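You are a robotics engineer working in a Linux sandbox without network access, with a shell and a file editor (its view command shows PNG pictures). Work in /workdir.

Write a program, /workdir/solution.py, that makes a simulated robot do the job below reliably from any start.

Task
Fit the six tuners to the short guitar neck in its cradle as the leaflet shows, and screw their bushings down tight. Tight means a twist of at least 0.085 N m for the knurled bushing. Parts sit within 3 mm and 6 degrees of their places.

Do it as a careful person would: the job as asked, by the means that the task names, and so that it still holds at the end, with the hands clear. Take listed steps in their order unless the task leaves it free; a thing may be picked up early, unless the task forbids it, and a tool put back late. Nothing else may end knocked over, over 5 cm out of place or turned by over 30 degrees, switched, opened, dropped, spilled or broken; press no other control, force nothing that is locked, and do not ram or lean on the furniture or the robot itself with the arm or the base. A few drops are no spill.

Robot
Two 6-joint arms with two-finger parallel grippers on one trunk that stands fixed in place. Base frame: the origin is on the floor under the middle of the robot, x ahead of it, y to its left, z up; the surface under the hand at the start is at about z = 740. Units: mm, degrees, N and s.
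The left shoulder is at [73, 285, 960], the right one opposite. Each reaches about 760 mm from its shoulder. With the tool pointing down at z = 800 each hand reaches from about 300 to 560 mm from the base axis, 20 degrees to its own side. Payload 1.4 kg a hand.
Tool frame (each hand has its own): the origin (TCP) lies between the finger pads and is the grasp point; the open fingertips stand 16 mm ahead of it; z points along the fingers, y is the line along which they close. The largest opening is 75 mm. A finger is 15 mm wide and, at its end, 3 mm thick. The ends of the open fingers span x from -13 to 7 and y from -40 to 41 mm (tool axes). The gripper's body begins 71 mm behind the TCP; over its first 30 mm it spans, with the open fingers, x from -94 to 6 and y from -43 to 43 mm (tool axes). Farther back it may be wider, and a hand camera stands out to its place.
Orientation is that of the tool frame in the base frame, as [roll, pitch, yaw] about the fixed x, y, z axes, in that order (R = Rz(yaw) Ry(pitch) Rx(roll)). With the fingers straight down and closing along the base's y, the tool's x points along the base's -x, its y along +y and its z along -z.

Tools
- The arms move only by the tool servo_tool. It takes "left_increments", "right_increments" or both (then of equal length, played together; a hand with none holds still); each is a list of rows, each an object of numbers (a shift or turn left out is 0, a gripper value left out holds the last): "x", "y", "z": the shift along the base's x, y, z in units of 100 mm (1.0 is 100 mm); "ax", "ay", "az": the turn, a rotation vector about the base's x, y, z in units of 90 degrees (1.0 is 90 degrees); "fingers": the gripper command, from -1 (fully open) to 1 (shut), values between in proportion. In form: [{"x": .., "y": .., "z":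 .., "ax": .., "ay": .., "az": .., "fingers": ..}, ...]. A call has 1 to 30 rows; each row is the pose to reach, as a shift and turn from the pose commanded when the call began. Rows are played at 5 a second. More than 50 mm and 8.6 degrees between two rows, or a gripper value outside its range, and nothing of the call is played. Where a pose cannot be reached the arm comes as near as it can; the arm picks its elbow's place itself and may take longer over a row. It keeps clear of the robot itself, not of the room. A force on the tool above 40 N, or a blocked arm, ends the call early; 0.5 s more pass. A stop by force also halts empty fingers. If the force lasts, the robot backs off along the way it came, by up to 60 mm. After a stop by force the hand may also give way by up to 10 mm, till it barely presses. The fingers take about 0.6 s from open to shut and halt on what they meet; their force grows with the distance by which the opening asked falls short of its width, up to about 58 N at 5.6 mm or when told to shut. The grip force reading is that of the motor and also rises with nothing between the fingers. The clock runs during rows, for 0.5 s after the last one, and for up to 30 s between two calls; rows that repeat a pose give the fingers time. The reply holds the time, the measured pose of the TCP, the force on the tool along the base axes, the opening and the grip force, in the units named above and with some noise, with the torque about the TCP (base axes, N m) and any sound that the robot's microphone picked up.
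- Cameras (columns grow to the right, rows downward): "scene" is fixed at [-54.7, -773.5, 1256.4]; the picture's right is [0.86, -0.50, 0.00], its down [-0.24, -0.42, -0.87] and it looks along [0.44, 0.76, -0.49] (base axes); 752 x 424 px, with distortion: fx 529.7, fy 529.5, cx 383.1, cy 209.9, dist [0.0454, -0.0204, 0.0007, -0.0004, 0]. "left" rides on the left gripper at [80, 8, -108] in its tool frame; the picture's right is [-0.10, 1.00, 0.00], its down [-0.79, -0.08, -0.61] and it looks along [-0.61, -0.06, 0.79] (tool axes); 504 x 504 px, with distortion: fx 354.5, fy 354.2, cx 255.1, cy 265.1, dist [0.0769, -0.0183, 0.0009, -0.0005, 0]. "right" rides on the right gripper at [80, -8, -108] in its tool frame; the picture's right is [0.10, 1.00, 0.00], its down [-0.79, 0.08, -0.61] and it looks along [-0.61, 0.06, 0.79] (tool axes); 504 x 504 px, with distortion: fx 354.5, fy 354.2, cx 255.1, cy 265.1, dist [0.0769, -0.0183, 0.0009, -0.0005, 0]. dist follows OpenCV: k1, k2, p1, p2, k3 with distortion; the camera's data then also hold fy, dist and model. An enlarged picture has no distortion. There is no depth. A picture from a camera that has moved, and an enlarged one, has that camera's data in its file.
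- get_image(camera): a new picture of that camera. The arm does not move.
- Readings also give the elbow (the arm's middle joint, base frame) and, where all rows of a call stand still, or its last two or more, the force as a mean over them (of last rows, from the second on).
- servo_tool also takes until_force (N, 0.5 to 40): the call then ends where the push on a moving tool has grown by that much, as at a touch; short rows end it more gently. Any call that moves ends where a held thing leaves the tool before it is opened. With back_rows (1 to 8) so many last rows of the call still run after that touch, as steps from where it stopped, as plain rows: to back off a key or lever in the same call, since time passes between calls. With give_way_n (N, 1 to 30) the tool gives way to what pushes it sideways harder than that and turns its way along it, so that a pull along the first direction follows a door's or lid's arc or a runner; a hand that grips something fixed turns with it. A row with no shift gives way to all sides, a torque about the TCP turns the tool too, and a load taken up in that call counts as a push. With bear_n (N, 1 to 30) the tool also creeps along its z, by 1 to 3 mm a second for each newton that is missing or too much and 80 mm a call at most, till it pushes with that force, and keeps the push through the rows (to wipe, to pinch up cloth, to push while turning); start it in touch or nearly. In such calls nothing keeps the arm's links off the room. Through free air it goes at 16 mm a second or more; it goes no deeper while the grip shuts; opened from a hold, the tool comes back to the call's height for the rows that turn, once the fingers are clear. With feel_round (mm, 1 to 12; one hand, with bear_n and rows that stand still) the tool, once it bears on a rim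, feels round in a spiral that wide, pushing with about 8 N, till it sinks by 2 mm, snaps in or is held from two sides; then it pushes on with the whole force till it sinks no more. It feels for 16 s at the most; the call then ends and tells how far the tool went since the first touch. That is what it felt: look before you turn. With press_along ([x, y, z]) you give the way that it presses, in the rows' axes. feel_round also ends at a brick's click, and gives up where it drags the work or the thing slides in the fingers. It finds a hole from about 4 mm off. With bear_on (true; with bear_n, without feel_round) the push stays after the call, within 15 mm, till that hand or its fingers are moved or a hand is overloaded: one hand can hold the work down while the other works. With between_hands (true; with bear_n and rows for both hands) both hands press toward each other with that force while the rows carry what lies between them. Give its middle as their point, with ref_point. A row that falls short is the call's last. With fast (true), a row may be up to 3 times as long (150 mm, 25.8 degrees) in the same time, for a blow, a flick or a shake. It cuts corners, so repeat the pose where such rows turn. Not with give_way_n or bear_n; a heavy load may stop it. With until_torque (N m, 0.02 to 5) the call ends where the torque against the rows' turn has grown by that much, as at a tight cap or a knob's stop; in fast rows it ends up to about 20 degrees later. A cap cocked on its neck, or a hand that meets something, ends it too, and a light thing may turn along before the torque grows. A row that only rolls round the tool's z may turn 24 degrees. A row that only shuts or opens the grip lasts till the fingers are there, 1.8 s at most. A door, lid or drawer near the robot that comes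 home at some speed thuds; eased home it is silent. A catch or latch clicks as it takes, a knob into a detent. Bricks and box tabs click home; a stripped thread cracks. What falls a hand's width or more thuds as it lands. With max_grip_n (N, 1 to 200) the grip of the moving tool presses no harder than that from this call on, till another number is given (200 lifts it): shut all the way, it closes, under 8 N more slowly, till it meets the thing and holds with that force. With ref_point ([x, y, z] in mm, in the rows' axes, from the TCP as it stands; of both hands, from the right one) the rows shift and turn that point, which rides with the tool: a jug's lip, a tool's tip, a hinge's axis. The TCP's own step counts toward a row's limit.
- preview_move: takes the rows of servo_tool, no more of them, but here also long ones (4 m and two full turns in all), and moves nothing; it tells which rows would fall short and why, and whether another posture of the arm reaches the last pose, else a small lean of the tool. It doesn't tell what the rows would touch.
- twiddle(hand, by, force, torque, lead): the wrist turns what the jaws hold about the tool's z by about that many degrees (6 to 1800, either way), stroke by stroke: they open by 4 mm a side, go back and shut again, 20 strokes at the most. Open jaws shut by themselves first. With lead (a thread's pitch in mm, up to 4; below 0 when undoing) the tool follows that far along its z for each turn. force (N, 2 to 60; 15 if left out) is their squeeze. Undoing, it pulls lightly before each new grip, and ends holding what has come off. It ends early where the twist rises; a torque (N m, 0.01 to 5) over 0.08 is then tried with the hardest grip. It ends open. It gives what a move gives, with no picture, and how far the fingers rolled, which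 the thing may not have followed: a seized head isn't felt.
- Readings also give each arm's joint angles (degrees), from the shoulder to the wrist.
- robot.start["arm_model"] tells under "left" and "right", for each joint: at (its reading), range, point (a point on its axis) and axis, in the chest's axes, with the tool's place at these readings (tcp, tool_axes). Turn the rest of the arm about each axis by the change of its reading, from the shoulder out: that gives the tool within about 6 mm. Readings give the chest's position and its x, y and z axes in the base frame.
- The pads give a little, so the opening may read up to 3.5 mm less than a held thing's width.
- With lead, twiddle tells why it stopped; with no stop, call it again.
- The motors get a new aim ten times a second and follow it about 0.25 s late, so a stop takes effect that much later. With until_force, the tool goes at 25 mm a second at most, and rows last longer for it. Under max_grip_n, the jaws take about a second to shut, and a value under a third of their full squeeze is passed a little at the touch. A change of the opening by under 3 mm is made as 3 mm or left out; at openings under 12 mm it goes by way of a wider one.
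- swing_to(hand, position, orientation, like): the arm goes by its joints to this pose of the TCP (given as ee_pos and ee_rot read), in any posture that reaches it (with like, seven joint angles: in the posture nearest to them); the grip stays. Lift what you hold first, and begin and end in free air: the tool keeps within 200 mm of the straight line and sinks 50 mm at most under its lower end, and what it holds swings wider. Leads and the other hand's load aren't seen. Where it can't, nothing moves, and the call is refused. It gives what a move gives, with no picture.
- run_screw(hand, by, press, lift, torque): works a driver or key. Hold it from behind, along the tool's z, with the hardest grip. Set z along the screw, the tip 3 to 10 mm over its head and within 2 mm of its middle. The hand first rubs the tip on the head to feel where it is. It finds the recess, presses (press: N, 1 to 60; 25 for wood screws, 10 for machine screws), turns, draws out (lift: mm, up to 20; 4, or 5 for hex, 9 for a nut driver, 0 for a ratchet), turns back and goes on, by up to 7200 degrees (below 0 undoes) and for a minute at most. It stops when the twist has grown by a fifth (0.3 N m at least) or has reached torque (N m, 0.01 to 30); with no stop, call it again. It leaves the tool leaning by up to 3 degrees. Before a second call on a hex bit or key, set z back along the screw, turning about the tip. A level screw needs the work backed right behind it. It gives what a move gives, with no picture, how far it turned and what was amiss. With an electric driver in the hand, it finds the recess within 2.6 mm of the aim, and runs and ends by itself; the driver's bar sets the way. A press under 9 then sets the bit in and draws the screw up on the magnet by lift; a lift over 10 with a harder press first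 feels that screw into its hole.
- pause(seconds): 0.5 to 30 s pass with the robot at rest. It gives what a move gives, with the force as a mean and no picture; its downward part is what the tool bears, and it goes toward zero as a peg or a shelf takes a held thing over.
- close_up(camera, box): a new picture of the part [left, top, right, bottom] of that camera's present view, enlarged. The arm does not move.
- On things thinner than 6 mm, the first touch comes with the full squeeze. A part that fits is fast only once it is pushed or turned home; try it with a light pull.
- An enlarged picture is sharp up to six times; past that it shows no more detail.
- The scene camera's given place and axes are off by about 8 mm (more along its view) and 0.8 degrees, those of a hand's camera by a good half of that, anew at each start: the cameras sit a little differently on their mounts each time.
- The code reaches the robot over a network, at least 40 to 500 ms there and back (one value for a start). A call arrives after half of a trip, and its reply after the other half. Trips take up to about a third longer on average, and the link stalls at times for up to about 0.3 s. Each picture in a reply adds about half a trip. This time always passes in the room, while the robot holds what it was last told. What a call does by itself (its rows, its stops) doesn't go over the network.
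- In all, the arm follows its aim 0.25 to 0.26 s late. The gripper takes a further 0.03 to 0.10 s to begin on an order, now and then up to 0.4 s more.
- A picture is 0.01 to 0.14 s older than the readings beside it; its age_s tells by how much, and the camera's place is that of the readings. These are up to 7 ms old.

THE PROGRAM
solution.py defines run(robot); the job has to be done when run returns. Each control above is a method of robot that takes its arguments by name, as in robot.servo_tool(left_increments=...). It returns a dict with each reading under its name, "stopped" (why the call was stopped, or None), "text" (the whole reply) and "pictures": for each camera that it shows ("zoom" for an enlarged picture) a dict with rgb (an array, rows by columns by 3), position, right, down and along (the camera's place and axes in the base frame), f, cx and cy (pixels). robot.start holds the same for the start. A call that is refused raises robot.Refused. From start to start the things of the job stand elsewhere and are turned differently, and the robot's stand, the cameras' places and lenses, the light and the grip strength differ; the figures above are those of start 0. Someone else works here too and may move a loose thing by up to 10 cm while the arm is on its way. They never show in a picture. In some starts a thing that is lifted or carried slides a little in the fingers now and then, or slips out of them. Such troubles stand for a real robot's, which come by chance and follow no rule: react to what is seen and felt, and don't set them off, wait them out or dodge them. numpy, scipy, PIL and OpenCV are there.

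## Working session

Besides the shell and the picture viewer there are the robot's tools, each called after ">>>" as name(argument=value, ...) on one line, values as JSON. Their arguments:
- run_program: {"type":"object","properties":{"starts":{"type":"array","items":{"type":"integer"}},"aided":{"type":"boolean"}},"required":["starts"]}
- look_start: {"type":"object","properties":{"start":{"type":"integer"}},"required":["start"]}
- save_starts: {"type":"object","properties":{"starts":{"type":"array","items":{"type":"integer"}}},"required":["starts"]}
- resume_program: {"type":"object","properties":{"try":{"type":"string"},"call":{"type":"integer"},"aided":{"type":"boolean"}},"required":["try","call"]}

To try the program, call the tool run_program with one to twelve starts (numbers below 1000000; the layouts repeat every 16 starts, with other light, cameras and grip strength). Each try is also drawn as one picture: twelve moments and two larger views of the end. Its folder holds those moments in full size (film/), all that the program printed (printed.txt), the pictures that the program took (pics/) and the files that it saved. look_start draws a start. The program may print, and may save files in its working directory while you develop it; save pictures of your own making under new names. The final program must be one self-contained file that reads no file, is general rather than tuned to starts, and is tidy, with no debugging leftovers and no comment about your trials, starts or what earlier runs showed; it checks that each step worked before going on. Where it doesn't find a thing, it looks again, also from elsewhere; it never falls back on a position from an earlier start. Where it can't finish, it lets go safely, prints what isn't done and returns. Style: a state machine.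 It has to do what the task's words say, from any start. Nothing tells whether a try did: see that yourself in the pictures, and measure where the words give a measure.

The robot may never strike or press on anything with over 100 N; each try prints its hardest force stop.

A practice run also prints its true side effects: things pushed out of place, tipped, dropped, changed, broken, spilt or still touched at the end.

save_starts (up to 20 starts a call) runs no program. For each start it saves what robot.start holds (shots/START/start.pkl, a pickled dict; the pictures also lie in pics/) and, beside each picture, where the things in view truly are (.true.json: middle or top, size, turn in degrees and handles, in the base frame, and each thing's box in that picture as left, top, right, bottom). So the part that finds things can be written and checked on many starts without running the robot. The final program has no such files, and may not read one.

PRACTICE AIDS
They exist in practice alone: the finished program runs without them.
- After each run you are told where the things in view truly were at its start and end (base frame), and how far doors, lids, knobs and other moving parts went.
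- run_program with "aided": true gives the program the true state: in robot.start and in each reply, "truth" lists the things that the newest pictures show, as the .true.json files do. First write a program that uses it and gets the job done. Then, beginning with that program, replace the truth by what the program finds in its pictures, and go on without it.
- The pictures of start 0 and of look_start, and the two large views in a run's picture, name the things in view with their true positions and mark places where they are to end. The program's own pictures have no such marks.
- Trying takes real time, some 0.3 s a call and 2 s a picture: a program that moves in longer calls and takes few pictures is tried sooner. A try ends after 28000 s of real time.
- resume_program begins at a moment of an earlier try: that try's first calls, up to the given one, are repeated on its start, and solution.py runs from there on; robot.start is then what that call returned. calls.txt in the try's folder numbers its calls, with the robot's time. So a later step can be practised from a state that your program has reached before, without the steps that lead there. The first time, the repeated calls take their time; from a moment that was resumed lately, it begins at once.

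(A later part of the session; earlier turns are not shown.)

```bash
cd /workdir; cat src/5_motion.py; ls runs | tail -14; cat dev/show.py dev/m.py
```

```text
# ---------------------------------------------------------------- moving and looking

ROW = np.array([47.0, 8.3])
CLUTTER = TABLE + 45
SIGHT = unit(np.array([0, -0.3, 1]))
WRIST_BALL = 44 * unit(grid(1, 1, (X, Y, Z)))


def strides(steps):
    """The sizes of shifts and turns."""
    return np.stack([length(steps[..., :3]), length(steps[..., 3:])], -1)


def between(side, waypoints, stride):
    """Joint angles from the first waypoint through the others, in steps no longer than the stride.

    The steps get shorter as the elbow straightens, where the arm is slow to settle and feels its own friction most."""
    path = []
    for a, b in zip(waypoints, waypoints[1:]):
        fine = np.linspace(a, b, 17)
        tools = forward(side, fine)
        effort = np.c_[strides(gap(tools[:-1], tools[1:])) / stride, np.abs(np.diff(700 / np.maximum(fine[:, 2], 15)))]
        done = np.r_[0, np.cumsum(effort.max(1) + 1e-9)]
        shares = np.interp(np.linspace(0, done[-1], int(done[-1]) + 2)[1:], done, np.linspace(0, 1, 17))
        path.extend(a + np.outer(shares, b - a))


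class Arm(ArmModel):
    """An arm's controls, in terms of where its tool really is."""

    def __init__(self, side, robot):
        super().__init__(side, robot.start)
        self.robot = robot
        self.lens = robot.start["pictures"][side]
        self.aim, self.lag = self.q.copy(), FRICTION_LAG.copy()
        self.goal = self.tool()
        self.load = np.zeros((0, 3))

    def call(self, control, **arguments):
        reply = getattr(self.robot, control)(**arguments)
        self.note(reply)
        return reply

    def play(self, aims, opening=None, **options):
        """Sends joint aims as rows; tells whether the arm got through them without reaching a torque asked for."""
        aims = np.clip(aims, JOINT_LOW - [0, 0, 2, 0, 0, 0] + 0.3, JOINT_HIGH - 0.3)
        aims = between(self.side, [self.aim, *aims], ROW * (2.9 if options.get("fast") else 1))
        for first in range(0, len(aims), 30):
            chunk = aims[first:first + 30]
            steps = gap(forward(self.side, self.aim), forward(self.side, chunk)) / np.repeat([100, 90], 3)
            fingers = {} if opening is None else {"fingers": 1 - 2 * opening / OPEN}
            rows = [dict(zip(("x", "y", "z", "ax", "ay", "az"), step), **fingers) for step in steps.tolist()]
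            reply = self.call("servo_tool", **{self.side + "_increments": rows}, **options)
            if reply["stopped"] or "out of reach" in reply["text"]:
                self.aim, self.goal = self.q.copy(), self.tool()
                if "until_torque" in options and reply["stopped"]:
                    return False
                raise Trouble(f"the {self.side} arm was stopped: {reply['stopped'] or 'out of reach'}")
            self.aim = chunk[-1]
        return True

    def follow(self, path, hold=1, free=True, **options):
        """Runs through joint angles, leading each joint by what its friction holds it back."""
        heading, aims = np.zeros(6), []
        for q, step in zip(path, np.diff(self.real(np.array([self.q, *path])), axis=0)):
            heading = np.clip(heading + step / 0.4, -1, 1)
            aims.append(q + (self.lag + BACKLASH) * heading)
        if not self.play(aims + aims[-1:] * hold, **options):
            return False
        self.goal = self.tool_at(path[-1])
        if free:
            surprise = np.clip(self.aim - self.q - self.lag * heading, -1.5, 1.5)
            self.lag = np.clip(self.lag + 0.1 * surprise * heading, 0.5 * FRICTION_LAG, 2 * FRICTION_LAG)
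            self.aim = self.aim - 0.3 * surprise
        return True

    def straight(self, start, end, stride):
        step = gap(start, end)
        count = int((strides(step) / (stride, 5)).max()) + 1
        poses = nudged(start, np.outer(np.arange(1, count + 1) / count, step))
        if self.margin(poses).min() < -4.5:
            raise Trouble(f"a place is out of the {self.side} arm's reach")
        return self.joints(poses)

    def line(self, T, stride=20, **options):
        self.follow(self.straight(self.tool_at(self.q), T, stride), **options)

    def creep(self, T, gain=0.6, stride=3, hold=1, **options):
        """Goes on from the last goal to T, making up for a share of what that goal was missed by."""
        lead = self.aim - self.joints(nudged(self.goal, gain * gap(self.goal, self.tool())))
        aims = list(self.straight(self.goal, T, stride) + lead)
        self.goal = T
        self.play(aims + aims[-1:] * hold, **options)

    def grip(self, opening, **options):
        self.play([self.aim] * 2, opening, **options)

    def body(self, *openings):
        return np.vstack([hand_skin(*[round(width) for width in openings or [self.width]]), self.load])

    def room(self, relief, tools, body, margin):
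        """For each tool pose, how far hand and wrist stay above everything."""
        origins, axes, _ = chain(self.side, inverse(self.side, tools))
        joints = np.stack([origins[:, 3], origins[:, 4], origins[:, 4] - 65 * axes[:, 4]], 1)[:, :, None] + WRIST_BALL
        wrist = (joints[..., 2] - relief.under(joints, margin)).min((1, 2))
        apart = length(tools[:, :2, 3] - ARM_BASE[self.side][:2] * [1, -1]) - 240
        return np.min([relief.room(tools, body, margin), wrist, apart, self.leeway(tools, body) - margin], axis=0)

    def leeway(self, tools, body):
        """How far the hand stays from the trunk, really and by the readings that the robot's own guard goes by."""
        leeway, near = np.full(len(tools), np.inf), tools[:, 0, 3] < 360
        if near.any():
            points = apply(np.stack([tools[near], forward(self.side, self.joints(tools[near]))]), body)
            depth, close = np.full(points.shape[:-1], -60.0), points[..., 0] < 220
            depth[close] = TRUNK.depth(points[close])
            leeway[near] = -depth.max((0, 2)) - 4
        return leeway

    def roomy(self, relief, tools, body):
        """For each tool pose, whether the arm may pass through it at speed, when it strays from its path."""
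        return np.minimum(self.room(relief, tools, body[::5], 25), apply(tools, body[::5])[..., 2].min(1) - CLUTTER) > 15

    def exits(self, tool, relief, body):
        """Ways from a tool pose to where it is roomy, as joint angles: straight, but for joints at their limits."""
        start, outward = self.joints(tool), (tool[:3, 3] - ARM_BASE[self.side]) * [1, 1, 0]
        limits = np.minimum(JOINT_LOW + 2, start), np.maximum(JOINT_HIGH - 2, start)
        rise, share = combinations([0, 20, 45, 80, 120, 170, 230], [0, 0.15, 0.4, 1])
        for shift in np.outer(rise, Z) + np.outer(share, unit(outward) * (350 - length(outward))):
            steps = np.linspace(0, 1, int(np.ceil(length(shift) / 25)) + 1)
            way = np.clip(self.joints(shifted(tool, np.outer(steps, shift))), *limits)
            if self.roomy(relief, self.tool_at(way[-1:]), body)[0] and np.abs(np.diff(way, axis=0)).max(initial=0) < 15:
                room = self.room(relief, self.tool_at(way), body[::2], 5)
                if room.min() >= min(room[0], 10):
                    yield way

    def travel(self, T, relief, opening=None):
        """Goes to T: slowly out of close quarters and into them, and quickly in between."""
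        openings = self.width, opening or self.width
        exits = [list(self.exits(end, relief, self.body(width))) for end, width in zip((self.tool_at(self.q), T), openings)]
        for out, back in sorted(product(*exits), key=lambda ways: len(ways[0]) + len(ways[1])):
            corners = out[-1], back[-1]
            if self.roomy(relief, self.tool_at(between(self.side, corners, (20, 6))), self.body(*openings)).all():
                if len(out) > 1:
                    self.follow(out[1:], hold=0)
                path = [*between(self.side, corners, (60, 13)), back[-1], *back[::-1]]
                self.follow(path, 5 if path[-1][2] < 45 else 1 + (len(back) > 1), opening=opening, fast=True)
                return
        raise Trouble(f"there is no clear way for the {self.side} arm")

    def take_charge(self):
        """Makes the commanded pose a known one."""
        T = forward(self.side, self.q)
        self.call("swing_to", hand=self.side, position=T[:3, 3].tolist(),
                  orientation=Rotation.from_matrix(T[:3, :3]).as_euler("xyz", degrees=True).tolist())
        self.aim = inverse(self.side, T)

    def eyes(self, tools):
        return apply(tools, self.mount()[:3, 3])

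    def viewpoints(self, point, rotations, distances):
        """Tool poses from which the camera sees a point just clear of the fingertips."""
        spots = apply(self.mount(), np.outer(distances, SIGHT))
        return pose(point - np.einsum("nij,nj->ni", rotations, spots), rotations)

    def vantage(self, point, distance, relief, unlike=()):
        """The cost and tool pose of the best view of a point, from other directions than the given eyes."""
        yaw, lean, stretch = combinations(range(-180, 180, 15), range(-30, 46, 15), (0.8, 1, 1.25, 1.55))
        tools = self.viewpoints(point, hand(yaw, lean), distance * stretch)
        eyes = self.eyes(tools)
        cost = ((angle(eyes - point, Z) - 15) / 20) ** 2 + 12 * np.log(stretch) ** 2 + self.journey(tools)
        for eye in unlike:
            cost += np.maximum(45 - angle(eyes - point, eye - point), 0) / 5
        cost[(self.margin(tools) < 3) | relief.hides(point, eyes, 10)] = np.inf
        best = np.argsort(cost)[:150]
        cost = np.where(self.room(relief, tools[best], self.body(OPEN), 10) > 15, cost[best], np.inf)
        return cost.min(), tools[best[cost.argmin()]]

    def journey(self, tools):
        """Roughly how long it takes to get to each tool pose, in units of two seconds."""
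        q = self.joints(tools)
        straightening = np.abs(70 / np.maximum(q[..., 2], 15) - 70 / self.q[2])
        return np.maximum(np.abs((q - self.q) / [90, 90, 90, 120, 120, 160]).max(-1), straightening)

    def look(self, point=None, size=None):
        """A picture of everything in view, or an enlarged one of the given size round a point."""
        side = self.lens["rgb"].shape[1]
        middle, half = np.full(2, side / 2), side / 2
        if point is not None:
            c = apply(inv(self.tool() @ self.mount()), point)
            flat = c[:2] / c[2]
            half = np.clip(self.lens["f"] * size / c[2] / 2, side / 12, side / 2)
            middle = self.lens["f"] * flat * (1 + self.lens["dist"][0] * flat @ flat) + [self.lens["cx"], self.lens["cy"]]
        corner, width = np.clip(np.rint(middle - half), 0, side - round(2 * half)), round(2 * half)
        reply = self.robot.close_up(camera=self.side, box=[int(v) for v in (*corner, *(corner + width))])
        picture = reply["pictures"]["zoom"]
        self.note_pose(camera_pose(picture) @ inv(self.given_mount))
        return View(picture, self)


# ---------------------------------------------------------------- calibration

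Sighting = namedtuple("Sighting", "arm q slack seen weight of_cradle")


def sighting(view, found, of_cradle):
    """Where a view shows the cradle or the hand's own fingers, as seen from its camera."""
    floor = np.repeat([0.25, 0.06] if of_cradle else [0.1, 0.1], 3)
    spread = inv(found.certainty + 1e-4 * np.eye(6)) + np.diag(floor ** 2)
    return Sighting(view.arm, view.q, view.slack, inv(view.camera) @ found.pose, np.linalg.cholesky(inv(spread)).T, of_cradle)


def calibrate(sightings, cradle):
    """Sets the arms' errors and the cradle's place so that the sightings agree; gives each one's misfit."""
    arms = list(dict.fromkeys(s.arm for s in sightings))
    groups = [[np.array(column) for column in list(zip(*[s for s in sightings if s.arm is arm]))[1:]] for arm in arms]
    start = cradle.pose

    def misfits(x):
        cradle.pose, misses = nudged(start, np.r_[x[:2], 0, 0, 0, x[2]]), []
        for arm, errors, (q, slack, seen, weight, of_cradle) in zip(arms, x[3:].reshape(len(arms), -1), groups):
            arm.errors = errors * ERROR_SPREAD
            tools = arm.tool_at(q, slack)
            miss = gap(tools @ arm.mount() @ seen, np.where(of_cradle[:, None, None], cradle.pose, tools))
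            misses.append(np.einsum("nij,nj->ni", weight, miss))
        at_home = [gap(arm.tool_at(HOME), forward(arm.side, HOME)) * [0.5, 0.5, 0.2, 0, 0, 0] for arm in arms]
        return np.vstack(misses + at_home)

    x = np.concatenate([np.zeros(3), *[arm.errors / ERROR_SPREAD for arm in arms]])
    prior = np.diag(np.arange(len(x)) >= 3)
    for tolerance in (1e3, 8, 4):
        miss = misfits(x)
        slopes = np.array([(misfits(x + step) - miss).ravel() / 1e-3 for step in 1e-3 * np.eye(len(x))])
        trusted = slopes * np.repeat(1 / (1 + (length(miss) / tolerance) ** 2), 6)
        x = x - np.linalg.solve(trusted @ slopes.T + prior, trusted @ miss.ravel() + prior @ x)
    return length(misfits(x))[:len(sightings)]


def calibration_tour(arm, point, relief, count):
    """Tool poses that look at a point with joint angles as unlike as can be, the plainest one first."""
    yaw, lean, roll, distance = combinations(range(-150, 151, 15), (-25, -10, 5, 20, 35), (-25, 0, 25), (170, 220, 300))
    tools = arm.viewpoints(point, hand(yaw, lean, roll), distance)
    eyes = arm.eyes(tools)
    slant = angle(eyes - point, Z)
    tools = tools[(arm.margin(tools) > 10) & (arm.joints(tools)[:, 2] > 48) & (slant > 15) & (slant < 55) & (eyes[:, 0] > 150)]
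    tools = tools[arm.room(relief, tools, arm.body(OPEN), 10) > 25]
    q = arm.joints(tools)
    traits = q / [15, 15, 20, 25, 20, 60]
    tour = [np.argmin(np.abs(q[:, 4:]).sum(1) + length(tools[:, :3, 3] - point - 200 * Z))]
    while len(tour) < count:
        tour.append(length(traits[:, None] - traits[tour]).min(1).argmax())
    for k in range(1, count):
        tour[k:] = sorted(tour[k:], key=lambda i: length(traits[i] - traits[tour[k - 1]]))
    return tools[tour]
056_start29
057_start29
058_start100
058_start101
058_start102
058_start103
058_start104
058_start105
058_start106
058_start107
058_start108
058_start109
058_start110
058_start111
"""python3 dev/show.py run n[,n..] [KINDS] : views with best fits -> tmp/a.png"""
from dv import *
def load(run,n,V={}):
    if run not in V: V[run]=pickle.load(open('/workdir/runs/%s/views.pkl'%run,'rb'))
    d=V[run][n]; a=FakeArm(d); a.lens=dict(rgb=cv2.imread('/workdir/runs/%s/pics/000_%s.png'%(run,a.side))[...,::-1]) if os.path.exists('/workdir/runs/%s/pics/000_%s.png'%(run,a.side)) else None
    v=View(dict(d,rgb=cv2.imread('/workdir/runs/%s/v%04d.jpg'%(run,n))[...,::-1]),a); v.d=d; return v
def screens(v,f): return v.past([Thing(getattr(F,n),T) for n,T in f[3] if n and hasattr(F,n)])
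if __name__=='__main__':
    ims=[]; mode=sys.argv[3] if len(sys.argv)>3 else 'both'
    for n in map(int,sys.argv[2].split(',')):
        v=load(sys.argv[1],n); raw=overlay(v,[]); im=raw.copy()
        if mode!='raw':
            fs=v.d['fits']; print(n,[(f[0],round(f[2],2),f[1][:3,3].round(1),round(tilt(f[1]))) for f in fs][-6:])
            for k in dict.fromkeys(f[0] for f in fs):
                f=max([f for f in fs if f[0]==k],key=lambda f:f[2])
                if k:
                    idx,px,_,col=screens(v,f).edges(getattr(F,k),f[1])
                    for p,c in zip(px,col): cv2.circle(im,tuple((p*16).astype(int)),14,(0,0,255) if c.any() else (0,255,0),-1,cv2.LINE_AA,4)
        cv2.putText(im,str(n),(5,18),0,.6,(0,255,255),2)
        ims+=[raw,im] if mode=='both' else [im]
    ims=[cv2.resize(i,(504,504)) for i in ims]; c=min(len(ims),4 if len(ims)>6 else 3 if len(ims)!=4 else 2)
    ims+=[ims[0]*0]*(-len(ims)%c); out=np.vstack([np.hstack(ims[i:i+c]) for i in range(0,len(ims),c)])
    if c>2: out=cv2.resize(out,None,fx=1280/out.shape[1],fy=1280/out.shape[1],interpolation=cv2.INTER_AREA)
    cv2.imwrite('/workdir/tmp/a.png',out)
"""python3 dev/m.py run:n run:n ... : best fits of several runs' views -> tmp/a.png"""
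from show import *
ims=[]
for a in sys.argv[1:]:
    run,n=a.split(':'); run=glob_run=run if '_' in run else None; v=load(run,int(n)); im=overlay(v,[]); fs=v.d['fits']
    for k in dict.fromkeys(f[0] for f in fs):
        f=max([f for f in fs if f[0]==k],key=lambda f:f[2])
        if k and (k not in('TUNER','BUSHING') or f[2]>.5):
            idx,px,_,col=screens(v,f).edges(getattr(F,k),f[1])
            for p,c in zip(px,col): cv2.circle(im,tuple((p*16).astype(int)),12,(0,0,255) if k!='BUSHING' else (0,255,0),-1,cv2.LINE_AA,4)
    cv2.putText(im,a,(5,22),0,.8,(0,255,255),2); ims.append(cv2.resize(im,(504,504)))
c=min(len(ims),4 if len(ims)>6 else 3 if len(ims)!=4 else 2); ims+=[ims[0]*0]*(-len(ims)%c); out=np.vstack([np.hstack(ims[i:i+c]) for i in range(0,len(ims),c)])
if c>2: out=cv2.resize(out,None,fx=1280/out.shape[1],fy=1280/out.shape[1],interpolation=cv2.INTER_AREA)
cv2.imwrite('/workdir/tmp/a.png',out)
```

```bash
cd /workdir/dev; python3 show.py 058_start106 281,284,287,290,295,303,313,334,343,352,361,379 raw; grep -n "PRINT" ../runs/058_start106/log.txt | head -20
```

```text
125:PRINT Trouble in FETCH: the fingers met something on their way down
536:PRINT Trouble in CARRY: the bushing can't be brought on as it lies in the fingers
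557:PRINT Trouble in SET_BUSHING: the bushing has slid in the fingers
561:PRINT Trouble in CARRY: the bushing can't be brought on as it lies in the fingers
612:PRINT Trouble in CARRY: a place is out of the right arm's reach
628:PRINT Trouble in CARRY: the bushing can't be brought on as it lies in the fingers
645:PRINT Trouble in CARRY: the bushing can't be brought on as it lies in the fingers
```

View /workdir/tmp/a.png

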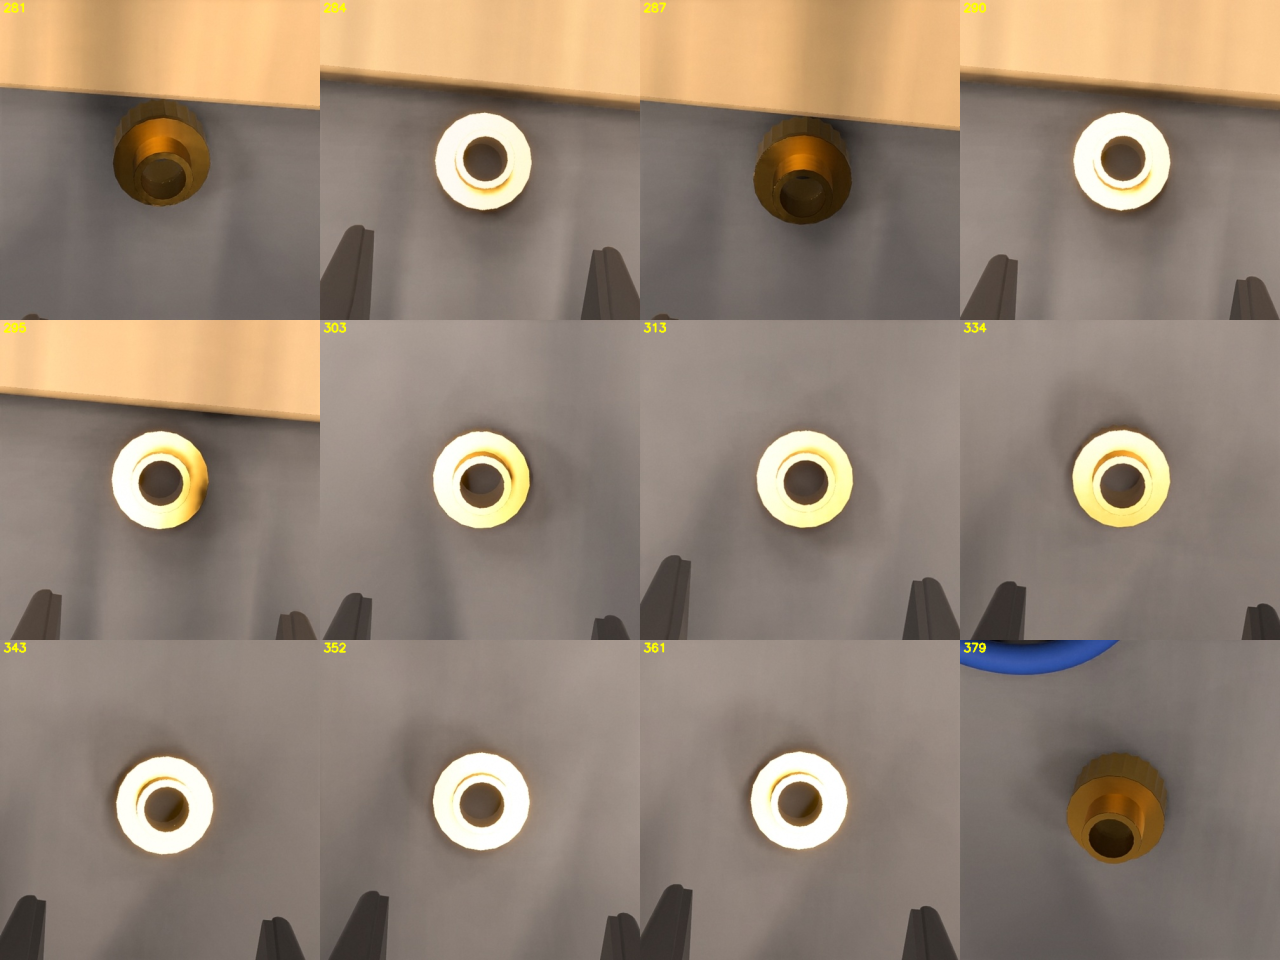

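```bash
cd /workdir; grep -v "local\|examine\|^    turn" runs/058_start106/log.txt | sed -n '1,400p' | cut -c1-190 | awk 'NR>=45 && NR<=75' ; echo ......; sed -n '485,660p' runs/058_start106/log.txt | grep -v "local\|^    turn" | cut -c1-200
```

```text
  stock v77 right parts 12 dropped []
  sight True v79 T0.86 [ 338.8 -145.   747.7] t0.6 b-90 moved [-0.1 -0.9  2.2] | tune[337, -160, 769] y-180 t0
  take cost 0.0 right w 17 [ 338.7 -146.8  768.9] t179.4 b-90 q [ 36.  31. 117.  31.  -1. -53.]
  track TUNER True v80 T0.87 [ 338.9 -145.4  747.7] t0.8 b-90 moved [ 0.1 -0.4 -0.1 -0.2  0.1  0. ]
  track TUNER True v81 T0.88 [ 338.6 -144.5  747.6] t1.0 b-90 moved [-0.4  0.9 -0.1 -0.2 -0.   0.2]
  took w16.9 [168 t=348 real=1002 pics=82]
== CARRY [168 t=348 real=1002 pics=82]
  hold v82 T0.73 w16.9 offset [-2.3  0.  20.5] change [ 0.   0.5 -0.1 -0.  -0.  -0.3] at [ 338.2 -143.8  814.3] t1.1 b-90 | tune[338, -159, 836] y-180 t0
  destination [293.5  45.  768.6] t0.0 b-180 q [52. 46. 84. 49. -1. 53.]
== SEAT_TUNER [170 t=352 real=1011 pics=83]
  hold v83 T0.89 w16.9 offset [-2.8 -0.1 20.1] change [-0.5 -0.1 -0.4  0.  -1.4  0.3] at [293.6  46.3 800.3] t1.1 b180 | tune[276, 47, 821] y90 t1
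  hold v84 T0.90 w16.9 offset [-2.8 -0.  20.1] change [-0.5 -0.  -0.4  0.1 -1.4  0.3] at [295.7  45.4 781.9] t0.2 b180 | tune[280, 46, 803] y90 t0
  hold v85 T0.90 w16.9 offset [-2.8  0.  20.1] change [-0.5  0.  -0.4 -0.1 -1.4  0.3] at [294.6  44.5 776.4] t0.1 b180 | tune[279, 44, 797] y90 t0
  sink 4.5 True lag [ 0.4 -0.4 -0.1] F [-1.16 -1.44  2.71] before 1.4
  track TUNER True v86 C0.71 T0.88 [294.2  44.  764.9] t0.2 b180 moved [ 0.1 -0.4 -0.2  0.1 -0.2 -0.1]
  check_tuner True [ 0.1 -0.4 -0.2  0.1 -0.2 -0.1] | tune[278, 45, 785] y90 t0
== FETCH [182 t=366 real=1030 pics=87]
  stock v87 right parts 12 dropped []
  sight True v90 T0.86 [ 290.9 -242.3  738.6] t0.4 b-109 moved [-0.5 -1.   2.6] | tune[284, -257, 760] y161 t0
  take cost 0.0 right w 17 [ 290.2 -244.   759.9] t179.6 b-109 q [ 22.  20. 138.  21.  -1. -48.]
  track TUNER True v91 T0.85 [ 290.6 -241.8  738.5] t0.3 b-109 moved [-0.3  0.5 -0.2  0.1  0.1  0.1]
  track TUNER True v92 T0.87 [ 290.7 -242.1  738.5] t0.5 b-109 moved [ 0.2 -0.3  0.  -0.1  0.1  0.1]
  took w16.9 [197 t=398 real=1123 pics=93]
== CARRY [197 t=398 real=1123 pics=93]
  hold v93 T0.77 w16.9 offset [-1.9  0.1 20.6] change [ 0.6  0.2  0.2 -0.1  0.3  0.5] at [ 290.3 -242.7  805.9] t0.6 b-109 | tune[285, -257, 827] y160 t0
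  destination [293.5  87.  768.6] t0.0 b-180 q [55. 53. 69. 56. -1. 55.]
== SEAT_TUNER [199 t=403 real=1134 pics=94]
  hold v94 T0.88 w16.9 offset [-2.3  0.2 20.3] change [-0.4  0.1 -0.4 -0.3 -1.4 -0.1] at [289.6  85.7 801.7] t1.0 b-180 | tune[274, 85, 822] y90 t0
  hold v95 T0.89 w16.9 offset [-2.3  0.  20.3] change [-0.4 -0.1 -0.3  0.1 -1.   0.1] at [292.7  87.2 785.1] t0.3 b180 | tune[277, 88, 806] y90 t0
  hold v96 T0.90 w16.9 offset [-2.4  0.1 20.3] change [-0.5  0.  -0.3 -0.1 -1.1 -0. ] at [294.2  84.6 774.4] t0.3 b180 | tune[278, 85, 795] y90 t1
  sink 4.5 True lag [-0.5 -0.2 -0.2] F [1.61 2.02 3.36] before 0.6
......
== FETCH [637 t=1288 real=2690 pics=272]
== DRAW_NEAR [637 t=1288 real=2703 pics=272]
  sight True v272 B0.90 [ 443.3 -204.   744.1] t91.8 b-105 moved [-0.4 -1.9 -0.8] | bush[437, -203, 747] y74 t91
  track BUSHING True v273 B0.91 [ 443.4 -202.   744.6] t91.8 b-105 moved [ 0.1  2.   0.5  0.   0.  -0.3]
== SEARCH [644 t=1322 real=2729 pics=274]
  examine [ 422. -204.  747.] v275 B0.88 -> bushing [ 421.7 -204.3  753.1] t176.8 b0 | 
  examine [367.   3. 747.] v276 B0.35 T0.38 -> nothing
  examine [ 443. -359.  747.] v277 B0.45 T0.25 -> nothing
  examine [ 415. -101.  756.] v278 B0.17 T0.04 -> nothing
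  examine [348. -19. 757.] v279 B0.53 T0.60 -> nothing
  stock v274 right parts 12 dropped []
== FETCH [652 t=1326 real=2766 pics=280]
  stock v280 right parts 12 dropped []
  sight True v281 B0.85 [ 422.7 -203.8  754.2] t178.8 b0 moved [0.3 0.4 1.3] | 
  examine [ 300. -197.  747.] v283 B0.35 T0.21 -> nothing
  stock v282 right parts 12 dropped []
  sight True v284 B0.92 [ 422.6 -205.7  741. ] t0.7 b0 moved [  0.4  -0.  -14.3] | 
  examine [ 614. -368.  747.] v286 B0.59 T0.36 -> nothing
  stock v285 right parts 12 dropped []
  sight True v287 B0.86 [ 423.3 -203.7  754.1] t178.8 b0 moved [ 0.3 -1.  14.8] | 
== FETCH [665 t=1378 real=2817 pics=288]
  examine [ 301. -196.  747.] v289 B0.32 T0.21 -> nothing
  stock v288 right parts 12 dropped []
  sight True v290 B0.92 [ 422.4 -204.2  741.1] t0.6 b-0 moved [  0.3  -0.5 -14. ] | 
  examine [ 613. -364.  747.] v292 B0.60 T0.35 -> nothing
  stock v291 right parts 12 dropped []
  sight True v293 B0.87 [ 422.8 -203.   753.9] t178.7 b0 moved [ 0.2 -1.2 15. ] | 
== FETCH [675 t=1401 real=2851 pics=294]
  stock v294 right parts 12 dropped []
  sight True v295 B0.92 [ 422.6 -204.   741.2] t0.5 b-0 moved [  0.1  -0.3 -13.6] | 
  take cost 2.3 right w 13 [ 422.6 -207.   761.6] t165.5 b90 q [  1.  38. 112.  29. -15.  92.]
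  track BUSHING True v296 B0.79 [ 422.7 -203.   741.2] t0.7 b-0 moved [ 0.   1.  -0.1 -0.2 -0.  -0. ]
  track BUSHING True v297 B0.76 [ 422.5 -201.6  740.9] t0.8 b-0 moved [-0.2  1.5 -0.2 -0.2 -0.1  0. ]
  took w12.2 [688 t=1429 real=2879 pics=298]
== CARRY [688 t=1429 real=2879 pics=298]
  hold v298 B0.81 w12.2 offset [ 0.9 -0.2  4.6] change [  3.8  -1.  -15.  121.  125.7  34.7] at [ 419.3 -200.3  824.2] t176.6 b90 | bush[419, -205, 813] y71 t180
  destination [ 497.6 -284.9  755. ] t180.0 b75 q [-11.  48.  93.  37. -18.  95.]
  hold v299 B0.88 w12.2 offset [ 0.8 -0.2  4.5] change [-0.1 -0.1 -0.1  0.   1.4  0. ] at [ 498.6 -282.3  811.5] t178.4 b75 | bush[497, -285, 801] y56 t177
  sight True v300 B0.93 [ 496.9 -286.6  756.4] t179.3 b75 moved [ 0.3 -1.4  0.6] | 
== FETCH [697 t=1442 real=2900 pics=301]
  examine [ 402. -194.  747.] v302 B0.40 T0.41 -> nothing
  stock v301 right parts 12 dropped []
  sight True v303 B0.88 [ 496.3 -285.2  740.3] t2.6 b-0 moved [  0.1  -0.9 -15.4] | 
  take cost 1.2 right w 13 [ 495.8 -286.6  757.3] t167.6 b75 q [ -9.  47.  95.  35. -13.  97.]
  track BUSHING True v304 B0.88 [ 497.  -284.3  740.2] t2.9 b-0 moved [ 0.7  0.9 -0.2 -0.3  0.   0. ]
  track BUSHING True v305 B0.87 [ 497.  -283.6  739.9] t3.0 b-0 moved [ 0.1  0.7 -0.3 -0.2  0.   0. ]
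  took w12.6 [710 t=1466 real=2933 pics=306]
== CARRY [710 t=1466 real=2933 pics=306]
  hold v306 B0.84 w12.6 offset [ 1.8 -0.1  1.3] change [  3.4   0.2 -15.6 136.9 108.7  39.4] at [ 498.2 -281.5  821.3] t175.4 b75 | bush[496, -286, 810] y56 t180
PRINT Trouble in CARRY: the bushing can't be brought on as it lies in the fingers
== RECOVER [711 t=1466 real=2934 pics=307]
== CARRY [712 t=1470 real=2938 pics=307]
  hold v307 B0.92 w12.6 offset [ 0.8 -0.1  2.1] change [-1.   0.   0.7 -0.1  3.  -0. ] at [ 498.3 -281.   866.8] t178.3 b75 | bush[497, -285, 857] y56 t180
  destination [ 397.6 -285.   755. ] t180.0 b105 q [-11.  40. 109.  36. -13.  64.]
  hold v308 B0.84 w12.6 offset [ 0.8 -0.1  2.1] change [0.  0.  0.  0.  0.2 0. ] at [ 397.6 -284.6  808.7] t179.5 b105 | bush[398, -286, 800] y87 t178
  sight True v309 B0.92 [ 396.7 -285.7  755.7] t179.2 b105 moved [-0.6 -0.7  0.8] | bush[397, -287, 746] y87 t180
== FETCH [721 t=1482 real=2953 pics=310]
  examine [ 469. -197.  747.] v311 B0.33 T0.18 -> nothing
  examine [ 583. -363.  747.] v312 B0.43 T0.33 -> nothing
  stock v310 right parts 12 dropped []
  sight True v313 B0.92 [ 397.3 -286.6  741.1] t0.5 b0 moved [  0.6  -0.1 -15.2] | bush[397, -287, 746] y87 t180
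  take cost 3.1 right w 13 [ 397.8 -288.7  758.1] t165.5 b105 q [-12.  40. 108.  37. -13.  63.]
  track BUSHING True v314 B0.61 [ 397.9 -285.3  741.1] t0.6 b0 moved [ 0.6  1.2 -0.  -0.2 -0.  -0. ]
  track BUSHING True v315 B0.62 [ 397.5 -285.5  741.1] t0.7 b0 moved [-0.4 -0.2 -0.  -0.   0.  -0. ]
  took w12.6 [735 t=1513 real=2991 pics=316]
== CARRY [735 t=1513 real=2991 pics=316]
  hold v316 B0.74 w12.6 offset [-2.2 -2.7 17.3] change [ 1.2 -2.8  1.8 -9.  -9.8 74.9] at [ 394.3 -285.2  805.6] t13.7 b-75 | bush[397, -287, 812] y87 t180
  destination [292.7  87.7 796.7] t0.0 b-180 q [  72.   49.   77.   60.   18. -108.]
== SET_BUSHING [737 t=1521 real=3002 pics=317]
  hold v317 B0.77 w12.6 offset [2.6 1.3 1.4] change [  4.8   4.  -15.9 -11.7 174.7  39.5] at [294.1  89.8 849.8] t179.7 b0 | bush[292, 89, 841] y-17 t167
PRINT Trouble in SET_BUSHING: the bushing has slid in the fingers
== RECOVER [738 t=1521 real=3004 pics=318]
== CARRY [739 t=1524 real=3007 pics=318]
  hold v318 B0.79 w12.6 offset [3.1 1.2 0.6] change [ 0.5 -0.1 -0.8 -0.7  2.1 -0.2] at [294.3  95.1 871.2] t178.2 b1 | bush[292, 93, 860] y-17 t167
PRINT Trouble in CARRY: the bushing can't be brought on as it lies in the fingers
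== RECOVER [740 t=1524 real=3008 pics=319]
== INSPECT [750 t=1543 real=3027 pics=319]
  track NECK True v319 N0.65 [319.5  44.3 790.1] t1.0 b-0 moved [ 2.7 -1.5  0.4 -0.   1.  -0.3]
  track NECK True v319 N0.66 [319.2  44.4 789.7] t0.0 b-0 moved [-0.3  0.1  0.   0.   0.  -0.1]
  check_bushing 7 v319 N0.66 [342.8  85.8 791.7] t0.2 b-0 | bush[341, 87, 798] y69 t0
  check_bushing 5 v319 N0.66 [294.7   2.5 789.7] t0.1 b-0 | bush[293, 3, 798] y161 t0
  check_bushing 7 v319 N0.66 [342.9   2.4 791.7] t0.3 b-0 | bush[341, 3, 798] y82 t0
  check_bushing 7 v319 N0.66 [295.5  44.1 791.7] t0.1 b-0 | bush[293, 45, 798] y-3 t0
  check_bushing 5 v319 N0.66 [342.6  44.4 789.7] t0.2 b-0 | bush[341, 45, 798] y77 t0
== SEARCH [752 t=1546 real=3032 pics=320]
  examine [ 505. -365.  747.] v321 B0.44 T0.38 -> nothing
  examine [ 387. -287.  747.] v322 B0.91 T0.12 -> nothing
  examine [ 422. -375.  747.] v323 B0.41 T0.30 -> nothing
  stock v320 right parts 11 dropped []
== SEARCH [757 t=1551 real=3055 pics=324]
  examine [ 157. -233.  747.] v325 B0.56 T0.32 -> nothing
  examine [ 148. -129.  747.] v326 B0.39 T0.24 -> nothing
  stock v324 right parts 11 dropped []
== SEARCH [761 t=1568 real=3074 pics=327]
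  examine [ 387. -288.  747.] v328 B0.90 -> bushing [ 386.3 -287.6  753.8] t177.6 b-1 | bush[385, -289, 746] y-77 t180
  examine [ 469. -196.  747.] v329 B0.40 T0.20 -> nothing
  examine [ 388. -196.  747.] v330 B0.37 T0.20 -> nothing
  examine [ 618. -372.  747.] v331 B0.38 T0.28 -> nothing
  stock v327 right parts 12 dropped []
== FETCH [767 t=1580 real=3100 pics=332]
  examine [ 474. -198.  747.] v333 B0.29 T0.22 -> nothing
  stock v332 right parts 12 dropped []
  sight True v334 B0.87 [ 387.  -288.7  754. ] t177.5 b-0 moved [-0.1 -0.1  0.7] | bush[385, -289, 746] y-77 t180
  take cost 16.9 right w 13 [ 386.2 -287.3  757.8] t162.3 b-60 q [  19.   30.  131.   16.   17. -101.]
  track BUSHING True v335 B0.86 [ 387.3 -289.4  754. ] t177.8 b-0 moved [ 0.3 -0.6  0.1 -0.2 -0.2 -0. ]
  track BUSHING True v336 B0.86 [ 387.7 -289.4  754.1] t178.1 b-0 moved [ 0.4 -0.1  0.1 -0.1 -0.3 -0. ]
  took w12.6 [779 t=1618 real=3136 pics=337]
== CARRY [779 t=1618 real=3136 pics=337]
  hold v337 B0.90 w12.6 offset [ 0.3 -0.   2.5] change [ -0.5   0.1  -0.5 -19.8   0.6  56.6] at [ 391.4 -287.3  821. ] t178.9 b-60 | bush[389, -287, 813] y-76 t180
  destination [ 507.6 -284.9  755. ] t180.0 b-60 q [  14.   46.   99.   28.   18. -106.]
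  hold v338 B0.93 w12.6 offset [ 0.2 -0.   2.5] change [-0.   0.  -0.   0.1  0.1  0. ] at [ 510.3 -286.9  811.8] t179.7 b-60 | bush[509, -286, 803] y-76 t179
  sight True v339 B0.86 [ 505.5 -284.2  754.6] t178.1 b-60 moved [0.7 1.1 0.6] | bush[504, -286, 746] y-76 t180
== FETCH [788 t=1631 real=3153 pics=340]
  examine [ 464. -402.  747.] v341 B0.35 T0.38 -> nothing
  examine [ 466. -383.  747.] v342 B0.39 T0.29 -> nothing
  stock v340 right parts 12 dropped []
  sight True v343 B0.92 [ 505.  -285.1  740.8] t1.3 b0 moved [ -0.8   0.6 -14.8] | bush[504, -286, 746] y-76 t180
  take cost 1.1 right w 13 [ 504.2 -283.3  757.7] t166.1 b-60 q [  12.   46.   97.   32.   13. -108.]
  track BUSHING True v344 B0.68 [ 505.  -285.4  740.8] t1.3 b0 moved [ 0.  -0.4  0.   0.   0.   0. ]
  track BUSHING True v345 B0.71 [ 505.3 -285.7  740.8] t1.3 b0 moved [ 0.3 -0.2 -0.   0.   0.  -0. ]
  took w12.6 [802 t=1660 real=3192 pics=346]
== CARRY [802 t=1660 real=3192 pics=346]
  hold v346 B0.75 w12.6 offset [-0.2  4.3 16.8] change [   0.3    4.6    1.1   11.3  -29.9 -117.4] at [ 503.1 -288.1  807.1] t30.3 b120 | bush[504, -286, 813] y-76 t180
  destination [ 407.2 -284.3  743.6] t8.0 b60 q [ 19.  35. 118.  17.  22. -39.]
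  hold v347 B0.73 w12.6 offset [ 3.3 -4.2  2.7] change [   3.5   -8.5  -14.2  -20.1 -155.7   86.8] at [ 407.6 -286.3  813.7] t172.0 b-121 | bush[407, -285, 805] y-135 t157
PRINT Trouble in CARRY: a place is out of the right arm's reach
== RECOVER [805 t=1664 real=3200 pics=348]
== CARRY [806 t=1668 real=3204 pics=348]
  hold v348 B0.92 w12.5 offset [ 3.4 -0.   2.8] change [ 0.1  4.1  0.2 29.  -1.6  7. ] at [ 386.7 -274.1  863.6] t157.5 b-120 | bush[389, -275, 856] y-136 t157
  destination [ 407.6 -285.   755. ] t180.0 b-90 q [ 17.  39. 110.  33.  13. -72.]
  hold v349 B0.85 w12.5 offset [ 3.4 -0.1  2.9] change [ 0.1 -0.   0.   0.2 -0.5  0. ] at [ 408.4 -285.7  808.6] t179.2 b-90 | bush[407, -285, 801] y-106 t179
  sight True v350 B0.90 [ 406.3 -284.9  755. ] t179.2 b-90 moved [-0.3 -0.2  0.8] | bush[405, -285, 746] y-106 t180
== FETCH [815 t=1680 real=3219 pics=351]
  stock v351 right parts 12 dropped []
  sight True v352 B0.92 [ 406.8 -285.4  740.9] t1.0 b-0 moved [ -0.4   0.4 -14.7] | bush[405, -285, 746] y-106 t180
  take cost 3.1 right w 13 [ 406.4 -283.5  757.8] t165.9 b-75 q [ 17.  35. 118.  27.  13. -88.]
  track BUSHING True v353 B0.63 [ 407.8 -285.4  740.9] t1.0 b-0 moved [ 1.  0.  0.  0.  0. -0.]
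  track BUSHING True v354 B0.63 [ 407.4 -285.6  741. ] t1.0 b-0 moved [-0.3 -0.2  0.1 -0.   0.   0. ]
  took w12.7 [828 t=1702 real=3247 pics=355]
== CARRY [828 t=1702 real=3247 pics=355]
  hold v355 B0.77 w12.7 offset [1.5 3.6 3.1] change [   4.     3.   -13.3 -126.4   95.5   -6.6] at [ 404.4 -287.7  821.6] t151.9 b-75 | bush[406, -286, 813] y-107 t180
PRINT Trouble in CARRY: the bushing can't be brought on as it lies in the fingers
== RECOVER [829 t=1702 real=3249 pics=356]
== CARRY [830 t=1705 real=3252 pics=356]
  hold v356 B0.90 w12.7 offset [1.5 0.  3.7] change [  0.   -3.6   0.6 -26.8  -2.   -6.6] at [ 409.2 -286.7  866.2] t179.0 b-75 | bush[407, -286, 858] y-107 t180
  destination [ 507.6 -284.9  755. ] t180.0 b-60 q [  13.   46.   96.   33.   14. -107.]
  hold v357 B0.89 w12.7 offset [1.5 0.  3.7] change [ 0.  -0.   0.  -0.  -0.3 -0. ] at [ 505.7 -287.9  810.2] t179.3 b-60 | bush[503, -288, 802] y-92 t179
  sight True v358 B0.91 [ 508.4 -282.9  755.5] t179.3 b-60 moved [0.5 0.8 1.1] | bush[506, -284, 746] y-92 t180
== FETCH [839 t=1718 real=3269 pics=359]
  examine [ 464. -402.  747.] v360 B0.31 T0.40 -> nothing
  stock v359 right parts 12 dropped []
  sight True v361 B0.92 [ 508.1 -282.9  741.4] t0.6 b-0 moved [ -0.3   0.3 -15.1] | bush[506, -284, 746] y-92 t180
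  take cost 5.1 right w 13 [ 507.1 -281.1  758.3] t165.6 b-60 q [  13.   46.   97.   32.   13. -107.]
  track BUSHING True v362 B0.69 [ 508.  -283.   741.4] t0.7 b-0 moved [-0.1 -0.1  0.   0.  -0.  -0. ]
  track BUSHING True v363 B0.85 [ 508.9 -284.6  741.2] t0.8 b-0 moved [ 0.9 -1.5 -0.2  0.1  0.1 -0. ]
  took w12.7 [853 t=1742 real=3299 pics=364]
== CARRY [853 t=1742 real=3299 pics=364]
  hold v364 B0.81 w12.7 offset [ 3.9 -0.1  1.8] change [   4.3   -0.2  -14.7 -148.4   89.3  -43.8] at [ 511.  -285.7  821.2] t176.3 b-60 | bush[508, -284, 811] y-92 t179
PRINT Trouble in CARRY: the bushing can't be brought on as it lies in the fingers
== RECOVER [854 t=1742 real=3301 pics=365]
== INSPECT [863 t=1761 real=3319 pics=365]
  track NECK True v365 N0.78 [318.7  44.3 790.3] t0.4 b-0 moved [-0.5 -0.1  0.5 -0.4 -0.1  0.1]
  track NECK True v365 N0.78 [318.7  44.4 789.7] t0.0 b-0 moved [ 0.   0.1  0.  -0.  -0.   0. ]
  check_bushing 7 v365 N0.78 [342.3  85.5 791.7] t0.2 b-0 | bush[341, 87, 798] y69 t0
  check_bushing 5 v365 N0.78 [294.8   2.5 789.7] t0.4 b-0 | bush[293, 3, 798] y161 t0
  check_bushing 5 v365 N0.78 [342.6   2.5 789.7] t0.2 b-0 | bush[341, 3, 798] y82 t0
  check_bushing 5 v365 N0.78 [294.7  44.5 789.7] t0.1 b-0 | bush[293, 45, 798] y-3 t0
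  check_bushing 7 v365 N0.78 [342.3  43.7 791.7] t0.2 b-0 | bush[341, 45, 798] y77 t0
== SEARCH [865 t=1765 real=3324 pics=366]
  examine [ 527. -335.  747.] v367 B0.80 -> bushing [ 528.6 -333.5  741.5] t9.9 b-0 | bush[525, -337, 746] y-107 t180
  examine [ 624. -408.  747.] v368 B0.40 T0.25 -> nothing
  examine [ 583. -401.  747.] v369 B0.34 T0.24 -> nothing
  stock v366 right parts 12 dropped []
== FETCH [870 t=1771 real=3343 pics=370]
```

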